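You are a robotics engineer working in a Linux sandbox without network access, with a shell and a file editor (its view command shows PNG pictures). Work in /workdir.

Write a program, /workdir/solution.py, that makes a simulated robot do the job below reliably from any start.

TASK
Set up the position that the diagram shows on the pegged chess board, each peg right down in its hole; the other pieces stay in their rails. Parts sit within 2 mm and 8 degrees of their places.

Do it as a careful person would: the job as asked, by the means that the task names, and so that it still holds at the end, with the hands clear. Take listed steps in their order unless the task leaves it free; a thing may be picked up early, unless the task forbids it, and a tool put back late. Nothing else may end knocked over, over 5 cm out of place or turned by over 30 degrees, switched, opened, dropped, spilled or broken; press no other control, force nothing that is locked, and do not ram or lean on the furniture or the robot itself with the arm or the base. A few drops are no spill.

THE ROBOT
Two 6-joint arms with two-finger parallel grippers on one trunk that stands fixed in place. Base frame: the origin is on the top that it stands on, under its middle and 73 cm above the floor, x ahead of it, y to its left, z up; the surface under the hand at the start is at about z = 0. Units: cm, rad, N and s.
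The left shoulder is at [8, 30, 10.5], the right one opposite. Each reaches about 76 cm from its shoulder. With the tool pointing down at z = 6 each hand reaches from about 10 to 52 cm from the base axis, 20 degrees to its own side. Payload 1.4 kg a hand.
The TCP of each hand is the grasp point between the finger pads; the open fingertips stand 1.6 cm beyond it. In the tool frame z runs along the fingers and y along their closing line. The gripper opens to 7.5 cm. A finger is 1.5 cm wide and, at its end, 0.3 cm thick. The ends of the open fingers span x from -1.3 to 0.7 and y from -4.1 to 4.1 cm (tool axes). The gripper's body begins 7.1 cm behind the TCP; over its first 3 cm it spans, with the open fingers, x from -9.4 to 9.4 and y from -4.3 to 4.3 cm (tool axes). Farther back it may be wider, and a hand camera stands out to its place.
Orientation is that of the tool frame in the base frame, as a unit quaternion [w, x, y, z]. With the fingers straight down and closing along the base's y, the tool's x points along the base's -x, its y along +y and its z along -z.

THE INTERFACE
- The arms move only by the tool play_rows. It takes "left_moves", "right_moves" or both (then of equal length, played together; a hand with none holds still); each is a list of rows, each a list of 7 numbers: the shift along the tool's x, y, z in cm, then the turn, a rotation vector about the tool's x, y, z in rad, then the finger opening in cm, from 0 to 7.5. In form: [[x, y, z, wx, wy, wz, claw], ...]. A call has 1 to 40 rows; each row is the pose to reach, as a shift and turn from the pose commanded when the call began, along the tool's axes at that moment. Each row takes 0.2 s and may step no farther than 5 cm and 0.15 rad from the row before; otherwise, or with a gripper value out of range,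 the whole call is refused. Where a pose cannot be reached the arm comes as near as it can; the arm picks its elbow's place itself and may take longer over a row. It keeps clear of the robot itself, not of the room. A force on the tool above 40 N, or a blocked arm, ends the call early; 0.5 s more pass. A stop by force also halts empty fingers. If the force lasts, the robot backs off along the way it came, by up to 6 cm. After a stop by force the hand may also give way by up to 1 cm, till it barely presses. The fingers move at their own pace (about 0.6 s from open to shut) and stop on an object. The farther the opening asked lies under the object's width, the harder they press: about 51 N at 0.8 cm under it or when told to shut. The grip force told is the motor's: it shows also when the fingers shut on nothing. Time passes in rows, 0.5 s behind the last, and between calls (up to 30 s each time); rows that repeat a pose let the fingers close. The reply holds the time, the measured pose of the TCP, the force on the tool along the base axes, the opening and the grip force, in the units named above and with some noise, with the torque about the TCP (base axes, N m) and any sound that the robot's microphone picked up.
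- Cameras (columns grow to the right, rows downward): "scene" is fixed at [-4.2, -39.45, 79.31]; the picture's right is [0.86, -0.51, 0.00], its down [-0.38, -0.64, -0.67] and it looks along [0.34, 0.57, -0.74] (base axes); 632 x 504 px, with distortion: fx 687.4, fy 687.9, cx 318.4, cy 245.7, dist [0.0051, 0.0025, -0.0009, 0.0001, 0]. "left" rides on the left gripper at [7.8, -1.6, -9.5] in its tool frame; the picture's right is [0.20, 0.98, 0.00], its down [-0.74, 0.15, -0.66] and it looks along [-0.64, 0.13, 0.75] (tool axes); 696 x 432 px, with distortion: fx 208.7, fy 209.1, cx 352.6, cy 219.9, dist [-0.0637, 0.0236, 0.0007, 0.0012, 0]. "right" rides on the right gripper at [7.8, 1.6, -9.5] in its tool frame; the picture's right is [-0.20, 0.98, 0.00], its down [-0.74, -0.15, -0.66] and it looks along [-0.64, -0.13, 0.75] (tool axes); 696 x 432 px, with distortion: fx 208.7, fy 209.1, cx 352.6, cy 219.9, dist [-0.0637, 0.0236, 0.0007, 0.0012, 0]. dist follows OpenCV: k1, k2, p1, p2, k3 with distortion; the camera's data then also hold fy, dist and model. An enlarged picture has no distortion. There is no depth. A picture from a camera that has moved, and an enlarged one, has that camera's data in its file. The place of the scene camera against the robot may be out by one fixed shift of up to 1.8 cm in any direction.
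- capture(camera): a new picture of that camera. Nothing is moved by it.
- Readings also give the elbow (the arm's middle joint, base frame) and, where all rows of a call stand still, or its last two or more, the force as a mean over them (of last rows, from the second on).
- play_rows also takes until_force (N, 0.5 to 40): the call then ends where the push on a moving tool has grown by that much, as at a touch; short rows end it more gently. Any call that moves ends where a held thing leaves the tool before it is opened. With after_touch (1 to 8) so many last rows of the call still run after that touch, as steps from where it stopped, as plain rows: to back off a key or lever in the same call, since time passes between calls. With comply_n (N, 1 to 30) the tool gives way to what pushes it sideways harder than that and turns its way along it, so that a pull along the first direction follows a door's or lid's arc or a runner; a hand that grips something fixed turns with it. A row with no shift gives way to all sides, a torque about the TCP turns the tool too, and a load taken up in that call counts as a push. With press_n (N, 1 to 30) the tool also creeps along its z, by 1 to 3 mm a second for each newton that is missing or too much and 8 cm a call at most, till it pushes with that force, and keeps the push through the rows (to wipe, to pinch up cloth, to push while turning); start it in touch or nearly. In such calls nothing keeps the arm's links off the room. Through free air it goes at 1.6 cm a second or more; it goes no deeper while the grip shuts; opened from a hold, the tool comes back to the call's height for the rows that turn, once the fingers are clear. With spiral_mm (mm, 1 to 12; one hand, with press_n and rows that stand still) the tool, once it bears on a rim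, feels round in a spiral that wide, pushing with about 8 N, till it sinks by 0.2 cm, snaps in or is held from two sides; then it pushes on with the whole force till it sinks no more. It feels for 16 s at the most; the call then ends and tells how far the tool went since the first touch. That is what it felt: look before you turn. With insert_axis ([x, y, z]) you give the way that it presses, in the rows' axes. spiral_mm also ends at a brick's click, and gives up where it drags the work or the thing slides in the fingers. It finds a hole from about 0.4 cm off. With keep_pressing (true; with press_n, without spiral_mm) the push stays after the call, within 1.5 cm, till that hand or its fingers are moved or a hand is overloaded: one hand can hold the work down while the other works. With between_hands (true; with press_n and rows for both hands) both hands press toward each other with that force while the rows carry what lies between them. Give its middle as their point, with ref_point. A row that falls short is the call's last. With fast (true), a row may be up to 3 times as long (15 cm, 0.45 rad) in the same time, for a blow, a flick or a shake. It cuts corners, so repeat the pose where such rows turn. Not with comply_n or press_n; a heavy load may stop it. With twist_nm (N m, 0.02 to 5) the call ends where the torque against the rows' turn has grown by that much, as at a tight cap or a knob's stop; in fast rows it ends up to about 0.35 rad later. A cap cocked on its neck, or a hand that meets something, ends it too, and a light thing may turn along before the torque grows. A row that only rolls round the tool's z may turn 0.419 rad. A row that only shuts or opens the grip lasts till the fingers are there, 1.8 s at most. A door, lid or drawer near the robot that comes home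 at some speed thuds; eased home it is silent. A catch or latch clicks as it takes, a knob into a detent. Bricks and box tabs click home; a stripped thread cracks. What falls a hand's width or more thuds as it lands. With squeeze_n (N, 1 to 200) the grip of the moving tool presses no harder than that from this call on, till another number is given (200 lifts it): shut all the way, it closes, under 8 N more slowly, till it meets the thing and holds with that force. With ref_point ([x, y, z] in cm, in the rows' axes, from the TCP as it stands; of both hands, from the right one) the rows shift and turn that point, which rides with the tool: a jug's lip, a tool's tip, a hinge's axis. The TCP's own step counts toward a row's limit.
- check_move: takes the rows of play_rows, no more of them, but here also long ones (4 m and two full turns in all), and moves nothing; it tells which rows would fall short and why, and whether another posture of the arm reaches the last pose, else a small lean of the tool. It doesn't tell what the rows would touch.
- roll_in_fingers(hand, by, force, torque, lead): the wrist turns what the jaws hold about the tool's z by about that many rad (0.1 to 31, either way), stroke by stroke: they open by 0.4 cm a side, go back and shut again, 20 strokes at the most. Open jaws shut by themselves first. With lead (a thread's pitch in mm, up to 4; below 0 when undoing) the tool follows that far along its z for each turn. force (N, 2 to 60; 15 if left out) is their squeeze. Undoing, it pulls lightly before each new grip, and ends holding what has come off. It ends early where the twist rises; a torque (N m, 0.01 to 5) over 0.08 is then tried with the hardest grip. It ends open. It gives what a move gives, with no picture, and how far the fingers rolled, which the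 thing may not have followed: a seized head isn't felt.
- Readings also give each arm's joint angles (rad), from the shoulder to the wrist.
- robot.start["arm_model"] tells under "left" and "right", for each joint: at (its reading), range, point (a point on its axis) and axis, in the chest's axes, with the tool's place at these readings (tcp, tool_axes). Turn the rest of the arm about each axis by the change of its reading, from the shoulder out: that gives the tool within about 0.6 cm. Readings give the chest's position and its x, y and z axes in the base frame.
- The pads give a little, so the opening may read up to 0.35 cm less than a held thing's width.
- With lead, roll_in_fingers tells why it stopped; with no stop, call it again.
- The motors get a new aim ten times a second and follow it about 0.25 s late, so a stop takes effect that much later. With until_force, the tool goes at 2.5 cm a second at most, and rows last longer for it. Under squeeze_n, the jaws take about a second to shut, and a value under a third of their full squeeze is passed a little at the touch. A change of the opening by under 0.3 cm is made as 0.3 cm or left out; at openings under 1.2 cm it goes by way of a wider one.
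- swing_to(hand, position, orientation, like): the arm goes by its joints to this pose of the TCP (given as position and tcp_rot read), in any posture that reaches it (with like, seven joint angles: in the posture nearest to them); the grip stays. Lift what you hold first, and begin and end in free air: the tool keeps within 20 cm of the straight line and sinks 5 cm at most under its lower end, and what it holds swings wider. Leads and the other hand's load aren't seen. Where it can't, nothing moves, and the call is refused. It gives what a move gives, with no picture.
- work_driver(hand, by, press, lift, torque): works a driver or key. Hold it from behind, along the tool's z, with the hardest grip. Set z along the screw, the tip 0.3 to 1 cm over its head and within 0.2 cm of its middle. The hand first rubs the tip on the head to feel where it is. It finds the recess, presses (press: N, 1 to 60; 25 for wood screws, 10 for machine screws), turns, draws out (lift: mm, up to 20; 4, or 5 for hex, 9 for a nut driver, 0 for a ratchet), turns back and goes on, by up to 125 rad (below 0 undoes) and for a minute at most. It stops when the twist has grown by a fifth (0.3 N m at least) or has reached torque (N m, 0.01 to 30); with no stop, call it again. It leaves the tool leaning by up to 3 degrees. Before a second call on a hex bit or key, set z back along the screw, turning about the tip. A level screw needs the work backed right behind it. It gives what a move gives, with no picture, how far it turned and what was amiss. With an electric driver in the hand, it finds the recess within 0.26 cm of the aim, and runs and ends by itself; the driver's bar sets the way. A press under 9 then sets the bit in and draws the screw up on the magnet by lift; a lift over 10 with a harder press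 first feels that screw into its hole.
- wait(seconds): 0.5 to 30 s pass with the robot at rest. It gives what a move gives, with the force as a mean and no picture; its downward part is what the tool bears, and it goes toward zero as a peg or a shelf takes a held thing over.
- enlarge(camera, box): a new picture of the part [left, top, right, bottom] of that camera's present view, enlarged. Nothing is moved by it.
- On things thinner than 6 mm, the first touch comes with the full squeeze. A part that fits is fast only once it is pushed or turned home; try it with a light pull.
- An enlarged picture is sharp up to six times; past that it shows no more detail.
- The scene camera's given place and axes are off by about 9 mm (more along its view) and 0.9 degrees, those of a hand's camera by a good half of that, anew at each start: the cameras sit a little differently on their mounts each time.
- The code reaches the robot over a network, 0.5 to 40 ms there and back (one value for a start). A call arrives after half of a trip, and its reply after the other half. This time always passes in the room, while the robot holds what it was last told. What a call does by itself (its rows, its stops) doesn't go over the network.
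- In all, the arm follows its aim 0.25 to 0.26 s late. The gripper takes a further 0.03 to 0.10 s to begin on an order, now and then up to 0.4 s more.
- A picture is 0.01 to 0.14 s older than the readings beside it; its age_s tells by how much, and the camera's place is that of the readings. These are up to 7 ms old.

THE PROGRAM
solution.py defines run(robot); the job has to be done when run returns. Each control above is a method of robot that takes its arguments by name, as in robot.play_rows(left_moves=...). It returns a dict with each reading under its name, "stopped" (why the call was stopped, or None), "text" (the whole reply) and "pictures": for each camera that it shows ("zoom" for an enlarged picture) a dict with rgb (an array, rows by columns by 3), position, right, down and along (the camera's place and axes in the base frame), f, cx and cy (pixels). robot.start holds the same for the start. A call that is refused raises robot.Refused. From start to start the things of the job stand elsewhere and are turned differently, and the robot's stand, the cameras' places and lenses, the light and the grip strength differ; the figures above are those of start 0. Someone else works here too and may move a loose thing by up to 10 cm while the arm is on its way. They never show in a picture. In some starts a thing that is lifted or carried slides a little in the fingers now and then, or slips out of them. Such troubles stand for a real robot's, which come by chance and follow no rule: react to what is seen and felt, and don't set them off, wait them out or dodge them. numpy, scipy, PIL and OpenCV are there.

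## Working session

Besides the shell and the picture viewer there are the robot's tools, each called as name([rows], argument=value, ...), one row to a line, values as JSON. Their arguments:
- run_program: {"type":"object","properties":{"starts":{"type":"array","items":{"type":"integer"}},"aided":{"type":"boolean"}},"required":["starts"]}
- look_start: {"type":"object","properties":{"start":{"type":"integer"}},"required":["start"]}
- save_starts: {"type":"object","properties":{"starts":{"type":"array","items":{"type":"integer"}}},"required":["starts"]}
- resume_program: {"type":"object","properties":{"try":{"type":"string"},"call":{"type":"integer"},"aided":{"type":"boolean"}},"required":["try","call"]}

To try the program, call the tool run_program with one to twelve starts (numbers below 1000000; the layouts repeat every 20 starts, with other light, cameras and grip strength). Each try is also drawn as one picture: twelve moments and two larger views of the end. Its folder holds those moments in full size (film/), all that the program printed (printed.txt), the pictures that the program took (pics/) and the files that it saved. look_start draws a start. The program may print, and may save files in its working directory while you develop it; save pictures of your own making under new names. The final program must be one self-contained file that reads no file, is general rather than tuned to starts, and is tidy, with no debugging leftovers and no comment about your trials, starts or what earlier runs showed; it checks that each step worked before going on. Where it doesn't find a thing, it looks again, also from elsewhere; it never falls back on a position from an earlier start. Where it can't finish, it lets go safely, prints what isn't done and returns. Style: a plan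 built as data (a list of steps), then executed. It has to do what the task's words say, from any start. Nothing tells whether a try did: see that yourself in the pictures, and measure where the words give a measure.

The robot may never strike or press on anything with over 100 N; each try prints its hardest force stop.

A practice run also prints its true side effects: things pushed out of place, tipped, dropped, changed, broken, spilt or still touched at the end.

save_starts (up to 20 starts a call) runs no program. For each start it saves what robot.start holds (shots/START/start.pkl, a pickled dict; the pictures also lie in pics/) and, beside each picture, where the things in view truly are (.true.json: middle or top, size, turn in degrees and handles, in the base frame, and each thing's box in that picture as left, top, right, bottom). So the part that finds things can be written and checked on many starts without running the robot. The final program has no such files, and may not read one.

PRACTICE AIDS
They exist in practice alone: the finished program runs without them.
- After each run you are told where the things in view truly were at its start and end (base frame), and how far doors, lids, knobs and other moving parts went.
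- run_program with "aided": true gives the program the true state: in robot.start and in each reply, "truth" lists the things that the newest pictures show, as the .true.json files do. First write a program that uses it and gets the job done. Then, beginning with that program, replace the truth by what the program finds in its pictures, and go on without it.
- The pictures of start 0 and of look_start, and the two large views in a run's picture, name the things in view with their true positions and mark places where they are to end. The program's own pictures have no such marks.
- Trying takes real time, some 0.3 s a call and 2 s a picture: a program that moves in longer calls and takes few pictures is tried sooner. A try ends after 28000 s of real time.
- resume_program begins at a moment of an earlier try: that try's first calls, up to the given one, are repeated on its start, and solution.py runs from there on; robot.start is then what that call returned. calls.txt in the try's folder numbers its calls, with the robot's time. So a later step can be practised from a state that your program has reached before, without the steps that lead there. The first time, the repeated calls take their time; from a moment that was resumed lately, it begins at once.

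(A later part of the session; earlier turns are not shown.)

run_program(starts=[300,303,312,332,304,309,308,313,302,305,310,316])

```text
start 300: the program ran to its end; ended at 308 s after 303 calls; force stops 0; side effects: none; picture: runs/025_start300/film.png
truly, at the start (base frame, cm): pegged chess board middle [31.7, 10.0, 2.1], turned -90.0 degrees; pegged white rook middle [20.2, 29.1, 4.5], turned -90.0 degrees; pegged white pawn middle [29.4, 29.1, 4.2], turned -90.0 degrees; pegged white king middle [34.0, 31.9, 5.6], turned -90.0 degrees; pegged white knight middle [43.2, 31.8, 4.8], turned -90.0 degrees; pegged black bishop middle [20.2, -11.9, 4.9], turned 90.0 degrees; pegged black king middle [29.4, -11.9, 5.6], turned 90.0 degrees; pegged black pawn middle [38.6, -11.9, 4.2], turned 90.0 degrees; pegged white bishop middle [38.6, 29.1, 4.9], turned -90.0 degrees; peg rail middle [31.7, 30.5, 2.0], turned -90.0 degrees; pegged white queen middle [24.8, 31.9, 5.1], turned -90.0 degrees; pegged black queen middle [43.2, -9.1, 5.1], turned 90.0 degrees; pegged black knight middle [34.0, -9.0, 4.8], turned 90.0 degrees; peg rail middle [31.7, -10.5, 2.0], turned -90.0 degrees; chess project board middle [32.2, 10.0, 0.5], turned -90.0 degrees; pegged black rook middle [24.8, -9.1, 4.5], turned 90.0 degrees
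truly, at the end (base frame, cm): pegged chess board middle [31.7, 10.0, 2.1], turned -90.0 degrees; pegged white rook middle [21.2, 11.5, 4.7], turned -90.0 degrees; pegged white pawn middle [27.2, 17.5, 4.4], turned -90.0 degrees; pegged white king middle [24.2, 2.5, 5.8], turned -90.0 degrees; pegged white knight middle [30.2, 5.4, 5.0], turned -90.0 degrees; pegged black bishop middle [36.2, 8.5, 5.1], turned 91.0 degrees; pegged black king middle [39.2, 14.5, 5.8], turned 92.0 degrees; pegged black pawn middle [36.2, 2.5, 4.4], turned 91.0 degrees; pegged white queen middle [24.8, 31.9, 5.1], turned -90.0 degrees; pegged white bishop middle [38.6, 29.1, 4.9], turned -90.0 degrees; peg rail middle [31.7, 30.5, 2.0], turned -90.0 degrees; pegged black knight middle [34.0, -9.0, 4.8], turned 90.0 degrees; peg rail middle [31.7, -10.5, 2.0], turned -90.0 degrees; pegged black rook middle [24.8, -9.1, 4.5], turned 90.0 degrees; pegged black queen middle [43.2, -9.1, 5.1], turned 90.0 degrees; chess project board middle [32.2, 10.0, 0.5], turned -90.0 degrees
The diagram shows: white pawn b3, black king c7, white rook d1, black bishop e6, white knight f4, white king g2, black pawn g6
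The position is set up.

start 303: the program ran to its end; ended at 312 s after 313 calls; force stops 0; side effects: none; picture: runs/025_start303/film.png
truly, at the start (base frame, cm): pegged chess board middle [31.7, 10.0, 2.1], turned -90.0 degrees; pegged white rook middle [20.2, 29.1, 4.5], turned -90.0 degrees; pegged white pawn middle [29.4, 29.1, 4.2], turned -90.0 degrees; pegged white king middle [34.0, 31.9, 5.6], turned -90.0 degrees; pegged white knight middle [43.2, 31.8, 4.8], turned -90.0 degrees; pegged black bishop middle [20.2, -11.9, 4.9], turned 90.0 degrees; pegged black king middle [29.4, -11.9, 5.6], turned 90.0 degrees; pegged black pawn middle [38.6, -11.9, 4.2], turned 90.0 degrees; pegged white bishop middle [38.6, 29.1, 4.9], turned -90.0 degrees; peg rail middle [31.7, 30.5, 2.0], turned -90.0 degrees; pegged white queen middle [24.8, 31.9, 5.1], turned -90.0 degrees; pegged black queen middle [43.2, -9.1, 5.1], turned 90.0 degrees; pegged black knight middle [34.0, -9.0, 4.8], turned 90.0 degrees; peg rail middle [31.7, -10.5, 2.0], turned -90.0 degrees; chess project board middle [32.2, 10.0, 0.5], turned -90.0 degrees; chess diagram middle [59.5, 10.0, 13.3], turned -90.0 degrees
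truly, at the end (base frame, cm): pegged chess board middle [31.7, 10.0, 2.1], turned -90.0 degrees; pegged white rook middle [21.2, 11.5, 4.7], turned -90.0 degrees; pegged white pawn middle [27.2, 17.5, 4.4], turned -90.0 degrees; pegged white king middle [24.2, 2.5, 5.8], turned -90.0 degrees; pegged white knight middle [30.2, 5.4, 5.0], turned -90.0 degrees; pegged black bishop middle [36.2, 8.5, 5.1], turned 90.0 degrees; pegged black king middle [39.2, 14.5, 5.8], turned 89.0 degrees; pegged black pawn middle [36.2, 2.5, 4.4], turned 90.0 degrees; pegged white queen middle [24.9, 31.9, 5.1], turned -90.0 degrees; pegged white bishop middle [38.7, 29.1, 4.9], turned -90.0 degrees; peg rail middle [31.8, 30.5, 2.0], turned -90.0 degrees; pegged black knight middle [34.0, -9.0, 4.8], turned 90.0 degrees; peg rail middle [31.7, -10.5, 2.0], turned -90.0 degrees; pegged black rook middle [24.8, -9.1, 4.5], turned 90.0 degrees; pegged black queen middle [43.2, -9.1, 5.1], turned 90.0 degrees; chess project board middle [32.2, 10.0, 0.5], turned -90.0 degrees
The diagram shows: white pawn b3, black king c7, white rook d1, black bishop e6, white knight f4, white king g2, black pawn g6
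The position is set up.

start 312: the program ran to its end; ended at 317 s after 327 calls; force stops 0; side effects: none; picture: runs/025_start312/film.png
truly, at the start (base frame, cm): pegged chess board middle [36.7, -10.0, 2.1], turned -90.0 degrees; pegged white rook middle [25.2, 9.1, 4.5], turned -90.0 degrees; pegged white pawn middle [34.4, 9.1, 4.2], turned -90.0 degrees; pegged white king middle [39.0, 11.9, 5.6], turned -90.0 degrees; pegged white knight middle [48.2, 11.8, 4.8], turned -90.0 degrees; pegged black bishop middle [25.2, -31.9, 4.9], turned 90.0 degrees; pegged black king middle [34.4, -31.9, 5.6], turned 90.0 degrees; pegged black pawn middle [43.6, -31.9, 4.2], turned 90.0 degrees; pegged black knight middle [39.0, -29.0, 4.8], turned 90.0 degrees; peg rail middle [36.7, -30.5, 2.0], turned -90.0 degrees; pegged black queen middle [48.2, -29.1, 5.1], turned 90.0 degrees; pegged black rook middle [29.8, -29.1, 4.5], turned 90.0 degrees; pegged white queen middle [29.8, 11.9, 5.1], turned -90.0 degrees; peg rail middle [36.7, 10.5, 2.0], turned -90.0 degrees; pegged white bishop middle [43.6, 9.1, 4.9], turned -90.0 degrees; chess project board middle [37.2, -10.0, 0.5], turned -90.0 degrees
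truly, at the end (base frame, cm): pegged chess board middle [36.7, -10.0, 2.1], turned -90.0 degrees; pegged white rook middle [26.2, -8.5, 4.7], turned -91.0 degrees; pegged white pawn middle [32.2, -2.5, 4.4], turned -90.0 degrees; pegged white king middle [29.2, -17.5, 5.8], turned -90.0 degrees; pegged white knight middle [35.2, -14.6, 5.0], turned -90.0 degrees; pegged black bishop middle [41.2, -11.5, 5.1], turned 90.0 degrees; pegged black king middle [44.2, -5.5, 5.8], turned 90.0 degrees; pegged black pawn middle [41.2, -17.5, 4.4], turned 90.0 degrees; pegged black rook middle [29.8, -29.1, 4.5], turned 90.0 degrees; pegged black knight middle [39.0, -29.0, 4.8], turned 90.0 degrees; peg rail middle [36.7, -30.5, 2.0], turned -90.0 degrees; pegged black queen middle [48.2, -29.1, 5.1], turned 90.0 degrees; pegged white queen middle [29.8, 11.9, 5.1], turned -90.0 degrees; peg rail middle [36.7, 10.5, 2.0], turned -90.0 degrees; pegged white bishop middle [43.6, 9.1, 4.9], turned -90.0 degrees; chess project board middle [37.2, -10.0, 0.5], turned -90.0 degrees
The diagram shows: white pawn b3, black king c7, white rook d1, black bishop e6, white knight f4, white king g2, black pawn g6
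The position is set up.

start 332: the program ran to its end; ended at 320 s after 326 calls; force stops 0; side effects: none; picture: runs/025_start332/film.png
truly, at the start (base frame, cm): pegged chess board middle [36.7, -10.0, 2.1], turned -90.0 degrees; pegged white rook middle [25.2, 9.1, 4.5], turned -90.0 degrees; pegged white pawn middle [34.4, 9.1, 4.2], turned -90.0 degrees; pegged white king middle [39.0, 11.9, 5.6], turned -90.0 degrees; pegged white knight middle [48.2, 11.8, 4.8], turned -90.0 degrees; pegged black bishop middle [25.2, -31.9, 4.9], turned 90.0 degrees; pegged black king middle [34.4, -31.9, 5.6], turned 90.0 degrees; pegged black pawn middle [43.6, -31.9, 4.2], turned 90.0 degrees; pegged black knight middle [39.0, -29.0, 4.8], turned 90.0 degrees; peg rail middle [36.7, -30.5, 2.0], turned -90.0 degrees; pegged black queen middle [48.2, -29.1, 5.1], turned 90.0 degrees; pegged black rook middle [29.8, -29.1, 4.5], turned 90.0 degrees; pegged white queen middle [29.8, 11.9, 5.1], turned -90.0 degrees; peg rail middle [36.7, 10.5, 2.0], turned -90.0 degrees; pegged white bishop middle [43.6, 9.1, 4.9], turned -90.0 degrees; chess project board middle [37.2, -10.0, 0.5], turned -90.0 degrees
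truly, at the end (base frame, cm): pegged chess board middle [36.7, -10.0, 2.1], turned -90.0 degrees; pegged white rook middle [26.2, -8.5, 4.7], turned -89.0 degrees; pegged white pawn middle [32.2, -2.5, 4.4], turned -90.0 degrees; pegged white king middle [29.2, -17.5, 5.8], turned -90.0 degrees; pegged white knight middle [35.2, -14.6, 5.0], turned -91.0 degrees; pegged black bishop middle [41.2, -11.5, 5.1], turned 90.0 degrees; pegged black king middle [44.2, -5.5, 5.8], turned 90.0 degrees; pegged black pawn middle [41.2, -17.5, 4.4], turned 90.0 degrees; pegged black rook middle [29.8, -29.1, 4.5], turned 90.0 degrees; pegged black knight middle [39.0, -29.0, 4.8], turned 90.0 degrees; peg rail middle [36.7, -30.5, 2.0], turned -90.0 degrees; pegged black queen middle [48.2, -29.1, 5.1], turned 90.0 degrees; pegged white queen middle [29.8, 11.9, 5.1], turned -90.0 degrees; peg rail middle [36.7, 10.5, 2.0], turned -90.0 degrees; pegged white bishop middle [43.6, 9.1, 4.9], turned -90.0 degrees; chess project board middle [37.2, -10.0, 0.5], turned -90.0 degrees
The diagram shows: white pawn b3, black king c7, white rook d1, black bishop e6, white knight f4, white king g2, black pawn g6
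The position is set up.

start 304: the program ran to its end; ended at 330 s after 323 calls; force stops 0; side effects: none; picture: runs/025_start304/film.png
truly, at the start (base frame, cm): pegged chess board middle [31.7, -5.0, 2.1], turned -90.0 degrees; pegged white rook middle [20.2, 14.1, 4.5], turned -90.0 degrees; pegged white pawn middle [29.4, 14.1, 4.2], turned -90.0 degrees; pegged white king middle [34.0, 16.9, 5.6], turned -90.0 degrees; pegged white knight middle [43.2, 16.8, 4.8], turned -90.0 degrees; pegged black bishop middle [20.2, -26.9, 4.9], turned 90.0 degrees; pegged black king middle [29.4, -26.9, 5.6], turned 90.0 degrees; pegged black pawn middle [38.6, -26.9, 4.2], turned 90.0 degrees; pegged black queen middle [43.2, -24.1, 5.1], turned 90.0 degrees; pegged black knight middle [34.0, -24.0, 4.8], turned 90.0 degrees; peg rail middle [31.7, -25.5, 2.0], turned -90.0 degrees; pegged white bishop middle [38.6, 14.1, 4.9], turned -90.0 degrees; pegged black rook middle [24.8, -24.1, 4.5], turned 90.0 degrees; peg rail middle [31.7, 15.5, 2.0], turned -90.0 degrees; pegged white queen middle [24.8, 16.9, 5.1], turned -90.0 degrees; chess project board middle [32.2, -5.0, 0.5], turned -90.0 degrees
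truly, at the end (base frame, cm): pegged chess board middle [31.7, -5.0, 2.1], turned -90.0 degrees; pegged white rook middle [21.2, -3.5, 4.7], turned -89.0 degrees; pegged white pawn middle [27.2, 2.5, 4.4], turned -92.0 degrees; pegged white king middle [24.2, -12.5, 5.8], turned -91.0 degrees; pegged white knight middle [30.2, -9.6, 5.0], turned -90.0 degrees; pegged black bishop middle [36.2, -6.5, 5.1], turned 89.0 degrees; pegged black king middle [39.2, -0.5, 5.8], turned 91.0 degrees; pegged black pawn middle [36.2, -12.5, 4.4], turned 90.0 degrees; pegged black knight middle [34.0, -24.0, 4.8], turned 90.0 degrees; peg rail middle [31.7, -25.5, 2.0], turned -90.0 degrees; pegged black rook middle [24.8, -24.1, 4.5], turned 90.0 degrees; pegged black queen middle [43.2, -24.1, 5.1], turned 90.0 degrees; pegged white queen middle [24.8, 16.8, 5.1], turned -90.0 degrees; peg rail middle [31.7, 15.5, 2.0], turned -90.0 degrees; pegged white bishop middle [38.6, 14.1, 4.9], turned -90.0 degrees; chess project board middle [32.2, -5.0, 0.5], turned -90.0 degrees
The diagram shows: white pawn b3, black king c7, white rook d1, black bishop e6, white knight f4, white king g2, black pawn g6
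The position is set up.

start 309: the program ran to its end; ended at 300 s after 298 calls; force stops 0; side effects: none; picture: runs/025_start309/film.png
truly, at the start (base frame, cm): pegged chess board middle [36.7, -5.0, 2.1], turned -90.0 degrees; pegged white rook middle [25.2, 14.1, 4.5], turned -90.0 degrees; pegged white pawn middle [34.4, 14.1, 4.2], turned -90.0 degrees; pegged white king middle [39.0, 16.9, 5.6], turned -90.0 degrees; pegged white knight middle [48.2, 16.8, 4.8], turned -90.0 degrees; pegged black bishop middle [25.2, -26.9, 4.9], turned 90.0 degrees; pegged black king middle [34.4, -26.9, 5.6], turned 90.0 degrees; pegged black pawn middle [43.6, -26.9, 4.2], turned 90.0 degrees; pegged black knight middle [39.0, -24.0, 4.8], turned 90.0 degrees; peg rail middle [36.7, -25.5, 2.0], turned -90.0 degrees; pegged black queen middle [48.2, -24.1, 5.1], turned 90.0 degrees; pegged black rook middle [29.8, -24.1, 4.5], turned 90.0 degrees; peg rail middle [36.7, 15.5, 2.0], turned -90.0 degrees; pegged white queen middle [29.8, 16.9, 5.1], turned -90.0 degrees; pegged white bishop middle [43.6, 14.1, 4.9], turned -90.0 degrees; chess project board middle [37.2, -5.0, 0.5], turned -90.0 degrees
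truly, at the end (base frame, cm): pegged chess board middle [36.7, -5.0, 2.1], turned -90.0 degrees; pegged white rook middle [26.2, -3.5, 4.7], turned -91.0 degrees; pegged white pawn middle [32.2, 2.5, 4.4], turned -90.0 degrees; pegged white king middle [29.2, -12.5, 5.8], turned -90.0 degrees; pegged white knight middle [35.2, -9.6, 5.0], turned -89.0 degrees; pegged black bishop middle [41.2, -6.5, 5.1], turned 90.0 degrees; pegged black king middle [44.2, -0.5, 5.8], turned 91.0 degrees; pegged black pawn middle [41.2, -12.5, 4.4], turned 91.0 degrees; pegged black rook middle [29.8, -24.1, 4.5], turned 90.0 degrees; pegged black knight middle [39.0, -24.0, 4.8], turned 90.0 degrees; peg rail middle [36.7, -25.5, 2.0], turned -90.0 degrees; pegged black queen middle [48.2, -24.1, 5.1], turned 90.0 degrees; pegged white queen middle [29.8, 16.9, 5.1], turned -90.0 degrees; peg rail middle [36.7, 15.5, 2.0], turned -90.0 degrees; pegged white bishop middle [43.6, 14.1, 4.9], turned -90.0 degrees; chess project board middle [37.2, -5.0, 0.5], turned -90.0 degrees
The diagram shows: white pawn b3, black king c7, white rook d1, black bishop e6, white knight f4, white king g2, black pawn g6
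The position is set up.

start 308: the program ran to its end; ended at 322 s after 323 calls; force stops 0; side effects: none; picture: runs/025_start308/film.png
truly, at the start (base frame, cm): pegged chess board middle [36.7, 5.0, 2.1], turned -90.0 degrees; pegged white rook middle [25.2, 24.1, 4.5], turned -90.0 degrees; pegged white pawn middle [34.4, 24.1, 4.2], turned -90.0 degrees; pegged white king middle [39.0, 26.9, 5.6], turned -90.0 degrees; pegged white knight middle [48.2, 26.8, 4.8], turned -90.0 degrees; pegged black bishop middle [25.2, -16.9, 4.9], turned 90.0 degrees; pegged black king middle [34.4, -16.9, 5.6], turned 90.0 degrees; pegged black pawn middle [43.6, -16.9, 4.2], turned 90.0 degrees; pegged white bishop middle [43.6, 24.1, 4.9], turned -90.0 degrees; peg rail middle [36.7, 25.5, 2.0], turned -90.0 degrees; pegged white queen middle [29.8, 26.9, 5.1], turned -90.0 degrees; pegged black knight middle [39.0, -14.0, 4.8], turned 90.0 degrees; peg rail middle [36.7, -15.5, 2.0], turned -90.0 degrees; pegged black queen middle [48.2, -14.1, 5.1], turned 90.0 degrees; pegged black rook middle [29.8, -14.1, 4.5], turned 90.0 degrees; chess project board middle [37.2, 5.0, 0.5], turned -90.0 degrees
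truly, at the end (base frame, cm): pegged chess board middle [36.7, 5.0, 2.1], turned -90.0 degrees; pegged white rook middle [26.2, 6.5, 4.7], turned -87.0 degrees; pegged white pawn middle [32.2, 12.5, 4.4], turned -90.0 degrees; pegged white king middle [29.2, -2.5, 5.8], turned -90.0 degrees; pegged white knight middle [35.2, 0.4, 5.0], turned -91.0 degrees; pegged black bishop middle [41.2, 3.5, 5.1], turned 92.0 degrees; pegged black king middle [44.2, 9.5, 5.8], turned 90.0 degrees; pegged black pawn middle [41.2, -2.5, 4.4], turned 90.0 degrees; pegged white queen middle [29.8, 26.9, 5.1], turned -90.0 degrees; peg rail middle [36.7, 25.5, 2.0], turned -90.0 degrees; pegged white bishop middle [43.6, 24.1, 4.9], turned -90.0 degrees; pegged black rook middle [29.8, -14.1, 4.5], turned 90.0 degrees; pegged black knight middle [39.0, -14.0, 4.8], turned 90.0 degrees; peg rail middle [36.7, -15.5, 2.0], turned -90.0 degrees; pegged black queen middle [48.2, -14.1, 5.1], turned 90.0 degrees; chess project board middle [37.2, 5.0, 0.5], turned -90.0 degrees
The diagram shows: white pawn b3, black king c7, white rook d1, black bishop e6, white knight f4, white king g2, black pawn g6
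The position is set up.

start 313: the program ran to its end; ended at 312 s after 304 calls; force stops 0; side effects: none; picture: runs/025_start313/film.png
truly, at the start (base frame, cm): pegged chess board middle [36.7, 5.0, 2.1], turned -90.0 degrees; pegged white rook middle [25.2, 24.1, 4.5], turned -90.0 degrees; pegged white pawn middle [34.4, 24.1, 4.2], turned -90.0 degrees; pegged white king middle [39.0, 26.9, 5.6], turned -90.0 degrees; pegged white knight middle [48.2, 26.8, 4.8], turned -90.0 degrees; pegged black bishop middle [25.2, -16.9, 4.9], turned 90.0 degrees; pegged black king middle [34.4, -16.9, 5.6], turned 90.0 degrees; pegged black pawn middle [43.6, -16.9, 4.2], turned 90.0 degrees; pegged white bishop middle [43.6, 24.1, 4.9], turned -90.0 degrees; peg rail middle [36.7, 25.5, 2.0], turned -90.0 degrees; pegged white queen middle [29.8, 26.9, 5.1], turned -90.0 degrees; pegged black knight middle [39.0, -14.0, 4.8], turned 90.0 degrees; peg rail middle [36.7, -15.5, 2.0], turned -90.0 degrees; pegged black queen middle [48.2, -14.1, 5.1], turned 90.0 degrees; pegged black rook middle [29.8, -14.1, 4.5], turned 90.0 degrees; chess project board middle [37.2, 5.0, 0.5], turned -90.0 degrees
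truly, at the end (base frame, cm): pegged chess board middle [36.7, 5.0, 2.1], turned -90.0 degrees; pegged white rook middle [26.2, 6.5, 4.7], turned -90.0 degrees; pegged white pawn middle [32.2, 12.5, 4.4], turned -90.0 degrees; pegged white king middle [29.2, -2.5, 5.8], turned -90.0 degrees; pegged white knight middle [35.2, 0.4, 5.0], turned -90.0 degrees; pegged black bishop middle [41.2, 3.5, 5.1], turned 90.0 degrees; pegged black king middle [44.2, 9.5, 5.8], turned 90.0 degrees; pegged black pawn middle [41.2, -2.5, 4.4], turned 90.0 degrees; pegged white queen middle [29.8, 26.9, 5.1], turned -90.0 degrees; peg rail middle [36.7, 25.5, 2.0], turned -90.0 degrees; pegged white bishop middle [43.6, 24.1, 4.9], turned -90.0 degrees; pegged black rook middle [29.8, -14.1, 4.5], turned 90.0 degrees; pegged black knight middle [39.0, -14.0, 4.8], turned 90.0 degrees; peg rail middle [36.7, -15.5, 2.0], turned -90.0 degrees; pegged black queen middle [48.2, -14.1, 5.1], turned 90.0 degrees; chess project board middle [37.2, 5.0, 0.5], turned -90.0 degrees
The diagram shows: white pawn b3, black king c7, white rook d1, black bishop e6, white knight f4, white king g2, black pawn g6
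The position is set up.

start 302: the program ran to its end; ended at 305 s after 299 calls; force stops 0; side effects: none; picture: runs/025_start302/film.png
truly, at the start (base frame, cm): pegged chess board middle [36.7, 0.0, 2.1], turned -90.0 degrees; pegged white rook middle [25.2, 19.1, 4.5], turned -90.0 degrees; pegged white pawn middle [34.4, 19.1, 4.2], turned -90.0 degrees; pegged white king middle [39.0, 21.9, 5.6], turned -90.0 degrees; pegged white knight middle [48.2, 21.8, 4.8], turned -90.0 degrees; pegged black bishop middle [25.2, -21.9, 4.9], turned 90.0 degrees; pegged black king middle [34.4, -21.9, 5.6], turned 90.0 degrees; pegged black pawn middle [43.6, -21.9, 4.2], turned 90.0 degrees; pegged black knight middle [39.0, -19.0, 4.8], turned 90.0 degrees; pegged white bishop middle [43.6, 19.1, 4.9], turned -90.0 degrees; peg rail middle [36.7, 20.5, 2.0], turned -90.0 degrees; pegged white queen middle [29.8, 21.9, 5.1], turned -90.0 degrees; peg rail middle [36.7, -20.5, 2.0], turned -90.0 degrees; pegged black queen middle [48.2, -19.1, 5.1], turned 90.0 degrees; pegged black rook middle [29.8, -19.1, 4.5], turned 90.0 degrees; chess project board middle [37.2, 0.0, 0.5], turned -90.0 degrees
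truly, at the end (base frame, cm): pegged chess board middle [36.7, 0.0, 2.1], turned -90.0 degrees; pegged white rook middle [26.2, 1.5, 4.7], turned -90.0 degrees; pegged white pawn middle [32.2, 7.5, 4.4], turned -90.0 degrees; pegged white king middle [29.2, -7.5, 5.8], turned -91.0 degrees; pegged white knight middle [35.2, -4.6, 5.0], turned -89.0 degrees; pegged black bishop middle [41.2, -1.5, 5.1], turned 90.0 degrees; pegged black king middle [44.2, 4.5, 5.8], turned 90.0 degrees; pegged black pawn middle [41.2, -7.5, 4.4], turned 90.0 degrees; pegged white queen middle [29.8, 21.9, 5.1], turned -90.0 degrees; pegged black rook middle [29.8, -19.1, 4.5], turned 90.0 degrees; pegged black knight middle [39.0, -19.0, 4.8], turned 90.0 degrees; peg rail middle [36.7, -20.5, 2.0], turned -90.0 degrees; peg rail middle [36.7, 20.5, 2.0], turned -90.0 degrees; pegged white bishop middle [43.6, 19.1, 4.9], turned -90.0 degrees; pegged black queen middle [48.2, -19.1, 5.1], turned 90.0 degrees; chess project board middle [37.2, 0.0, 0.5], turned -90.0 degrees
The diagram shows: white pawn b3, black king c7, white rook d1, black bishop e6, white knight f4, white king g2, black pawn g6
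The position is set up.

start 305: the program ran to its end; ended at 334 s after 333 calls; force stops 0; side effects: none; picture: runs/025_start305/film.png
truly, at the start (base frame, cm): pegged chess board middle [36.7, 0.0, 2.1], turned -90.0 degrees; pegged white rook middle [25.2, 19.1, 4.5], turned -90.0 degrees; pegged white pawn middle [34.4, 19.1, 4.2], turned -90.0 degrees; pegged white king middle [39.0, 21.9, 5.6], turned -90.0 degrees; pegged white knight middle [48.2, 21.8, 4.8], turned -90.0 degrees; pegged black bishop middle [25.2, -21.9, 4.9], turned 90.0 degrees; pegged black king middle [34.4, -21.9, 5.6], turned 90.0 degrees; pegged black pawn middle [43.6, -21.9, 4.2], turned 90.0 degrees; pegged black knight middle [39.0, -19.0, 4.8], turned 90.0 degrees; pegged white bishop middle [43.6, 19.1, 4.9], turned -90.0 degrees; peg rail middle [36.7, 20.5, 2.0], turned -90.0 degrees; pegged white queen middle [29.8, 21.9, 5.1], turned -90.0 degrees; peg rail middle [36.7, -20.5, 2.0], turned -90.0 degrees; pegged black queen middle [48.2, -19.1, 5.1], turned 90.0 degrees; pegged black rook middle [29.8, -19.1, 4.5], turned 90.0 degrees; chess project board middle [37.2, 0.0, 0.5], turned -90.0 degrees
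truly, at the end (base frame, cm): pegged chess board middle [36.7, 0.0, 2.1], turned -90.0 degrees; pegged white rook middle [26.2, 1.5, 4.7], turned -90.0 degrees; pegged white pawn middle [32.2, 7.5, 4.4], turned -92.0 degrees; pegged white king middle [29.2, -7.5, 5.8], turned -89.0 degrees; pegged white knight middle [35.2, -4.6, 5.0], turned -90.0 degrees; pegged black bishop middle [41.2, -1.5, 5.1], turned 92.0 degrees; pegged black king middle [44.2, 4.5, 5.8], turned 88.0 degrees; pegged black pawn middle [41.2, -7.5, 4.4], turned 91.0 degrees; pegged white queen middle [29.8, 21.9, 5.1], turned -90.0 degrees; pegged black rook middle [29.8, -19.1, 4.5], turned 90.0 degrees; pegged black knight middle [39.0, -19.0, 4.8], turned 90.0 degrees; peg rail middle [36.7, -20.5, 2.0], turned -90.0 degrees; peg rail middle [36.7, 20.5, 2.0], turned -90.0 degrees; pegged white bishop middle [43.6, 19.1, 4.9], turned -90.0 degrees; pegged black queen middle [48.2, -19.1, 5.1], turned 90.0 degrees; chess project board middle [37.2, 0.0, 0.5], turned -90.0 degrees
The diagram shows: white pawn b3, black king c7, white rook d1, black bishop e6, white knight f4, white king g2, black pawn g6
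The position is set up.

start 310: the program ran to its end; ended at 331 s after 320 calls; force stops 0; side effects: none; picture: runs/025_start310/film.png
truly, at the start (base frame, cm): pegged chess board middle [36.7, 0.0, 2.1], turned -90.0 degrees; pegged white rook middle [25.2, 19.1, 4.5], turned -90.0 degrees; pegged white pawn middle [34.4, 19.1, 4.2], turned -90.0 degrees; pegged white king middle [39.0, 21.9, 5.6], turned -90.0 degrees; pegged white knight middle [48.2, 21.8, 4.8], turned -90.0 degrees; pegged black bishop middle [25.2, -21.9, 4.9], turned 90.0 degrees; pegged black king middle [34.4, -21.9, 5.6], turned 90.0 degrees; pegged black pawn middle [43.6, -21.9, 4.2], turned 90.0 degrees; pegged black knight middle [39.0, -19.0, 4.8], turned 90.0 degrees; pegged white bishop middle [43.6, 19.1, 4.9], turned -90.0 degrees; peg rail middle [36.7, 20.5, 2.0], turned -90.0 degrees; peg rail middle [36.7, -20.5, 2.0], turned -90.0 degrees; pegged white queen middle [29.8, 21.9, 5.1], turned -90.0 degrees; pegged black queen middle [48.2, -19.1, 5.1], turned 90.0 degrees; pegged black rook middle [29.8, -19.1, 4.5], turned 90.0 degrees; chess project board middle [37.2, 0.0, 0.5], turned -90.0 degrees
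truly, at the end (base frame, cm): pegged chess board middle [36.7, 0.0, 2.1], turned -90.0 degrees; pegged white rook middle [26.2, 1.5, 4.7], turned -90.0 degrees; pegged white pawn middle [32.2, 7.5, 4.4], turned -91.0 degrees; pegged white king middle [29.2, -7.5, 5.8], turned -91.0 degrees; pegged white knight middle [35.2, -4.6, 5.0], turned -90.0 degrees; pegged black bishop middle [41.2, -1.5, 5.1], turned 91.0 degrees; pegged black king middle [44.2, 4.5, 5.8], turned 90.0 degrees; pegged black pawn middle [41.2, -7.5, 4.4], turned 91.0 degrees; pegged white queen middle [29.8, 21.9, 5.1], turned -90.0 degrees; pegged black rook middle [29.8, -19.1, 4.5], turned 90.0 degrees; pegged black knight middle [39.0, -19.0, 4.8], turned 90.0 degrees; peg rail middle [36.7, -20.5, 2.0], turned -90.0 degrees; peg rail middle [36.7, 20.5, 2.0], turned -90.0 degrees; pegged white bishop middle [43.6, 19.1, 4.9], turned -90.0 degrees; pegged black queen middle [48.2, -19.1, 5.1], turned 90.0 degrees; chess project board middle [37.2, 0.0, 0.5], turned -90.0 degrees
The diagram shows: white pawn b3, black king c7, white rook d1, black bishop e6, white knight f4, white king g2, black pawn g6
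The position is set up.

start 316: the program ran to its end; ended at 334 s after 334 calls; force stops 0; side effects: none; picture: runs/025_start316/film.png
truly, at the start (base frame, cm): pegged chess board middle [36.7, 0.0, 2.1], turned -90.0 degrees; pegged white rook middle [25.2, 19.1, 4.5], turned -90.0 degrees; pegged white pawn middle [34.4, 19.1, 4.2], turned -90.0 degrees; pegged white king middle [39.0, 21.9, 5.6], turned -90.0 degrees; pegged white knight middle [48.2, 21.8, 4.8], turned -90.0 degrees; pegged black bishop middle [25.2, -21.9, 4.9], turned 90.0 degrees; pegged black king middle [34.4, -21.9, 5.6], turned 90.0 degrees; pegged black pawn middle [43.6, -21.9, 4.2], turned 90.0 degrees; pegged black knight middle [39.0, -19.0, 4.8], turned 90.0 degrees; pegged white bishop middle [43.6, 19.1, 4.9], turned -90.0 degrees; peg rail middle [36.7, 20.5, 2.0], turned -90.0 degrees; peg rail middle [36.7, -20.5, 2.0], turned -90.0 degrees; pegged white queen middle [29.8, 21.9, 5.1], turned -90.0 degrees; pegged black queen middle [48.2, -19.1, 5.1], turned 90.0 degrees; pegged black rook middle [29.8, -19.1, 4.5], turned 90.0 degrees; chess project board middle [37.2, 0.0, 0.5], turned -90.0 degrees
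truly, at the end (base frame, cm): pegged chess board middle [36.7, 0.0, 2.1], turned -90.0 degrees; pegged white rook middle [26.2, 1.5, 4.7], turned -91.0 degrees; pegged white pawn middle [32.2, 7.5, 4.4], turned -90.0 degrees; pegged white king middle [29.2, -7.5, 5.8], turned -91.0 degrees; pegged white knight middle [35.2, -4.6, 5.0], turned -92.0 degrees; pegged black bishop middle [41.2, -1.5, 5.1], turned 91.0 degrees; pegged black king middle [44.2, 4.5, 5.8], turned 89.0 degrees; pegged black pawn middle [41.2, -7.5, 4.4], turned 91.0 degrees; pegged white queen middle [29.8, 21.9, 5.1], turned -90.0 degrees; pegged black rook middle [29.8, -19.1, 4.5], turned 90.0 degrees; peg rail middle [36.7, 20.5, 2.0], turned -90.0 degrees; pegged black knight middle [39.0, -19.0, 4.8], turned 90.0 degrees; peg rail middle [36.7, -20.5, 2.0], turned -90.0 degrees; pegged white bishop middle [43.6, 19.1, 4.9], turned -90.0 degrees; pegged black queen middle [48.2, -19.1, 5.1], turned 90.0 degrees; chess project board middle [37.2, 0.0, 0.5], turned -90.0 degrees
The diagram shows: white pawn b3, black king c7, white rook d1, black bishop e6, white knight f4, white king g2, black pawn g6
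The position is set up.
```

```bash
cd /workdir && cmp solution.py runs/025_start303/solution.py && cmp solution.py tmp/final_v4.py && echo "solution.py is the file that ran"; grep -c "open(\|log(\|#D\|truth" solution.py; grep -l "Trouble\|Not done" runs/025_*/printed.txt | wc -l; grep -l "The position is set up" runs/025_*/printed.txt | wc -l
```

```text
solution.py is the file that ran
0
0
12
```

View /workdir/runs/025_start303/film.png

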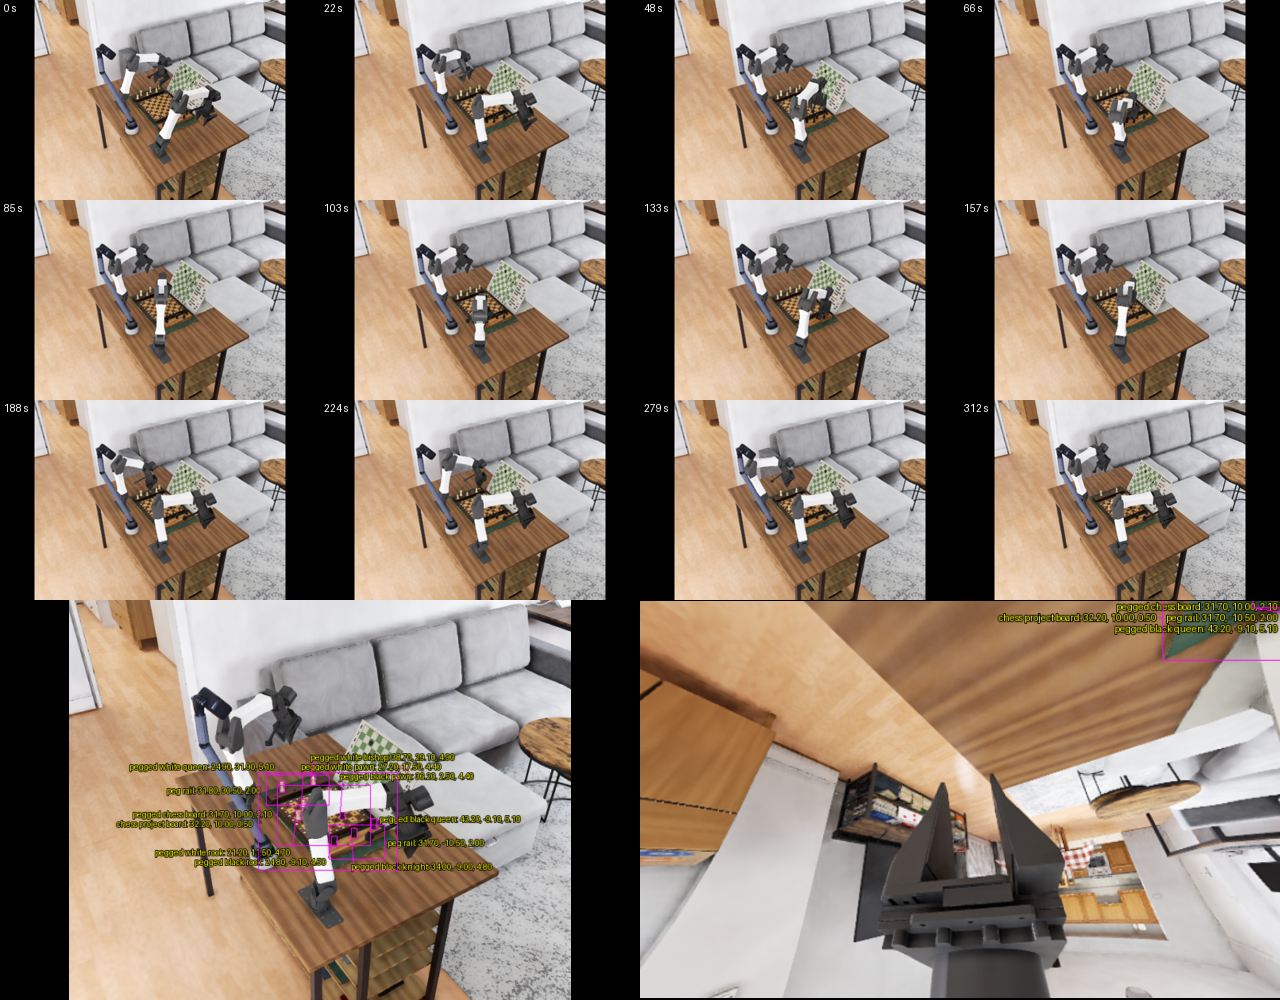

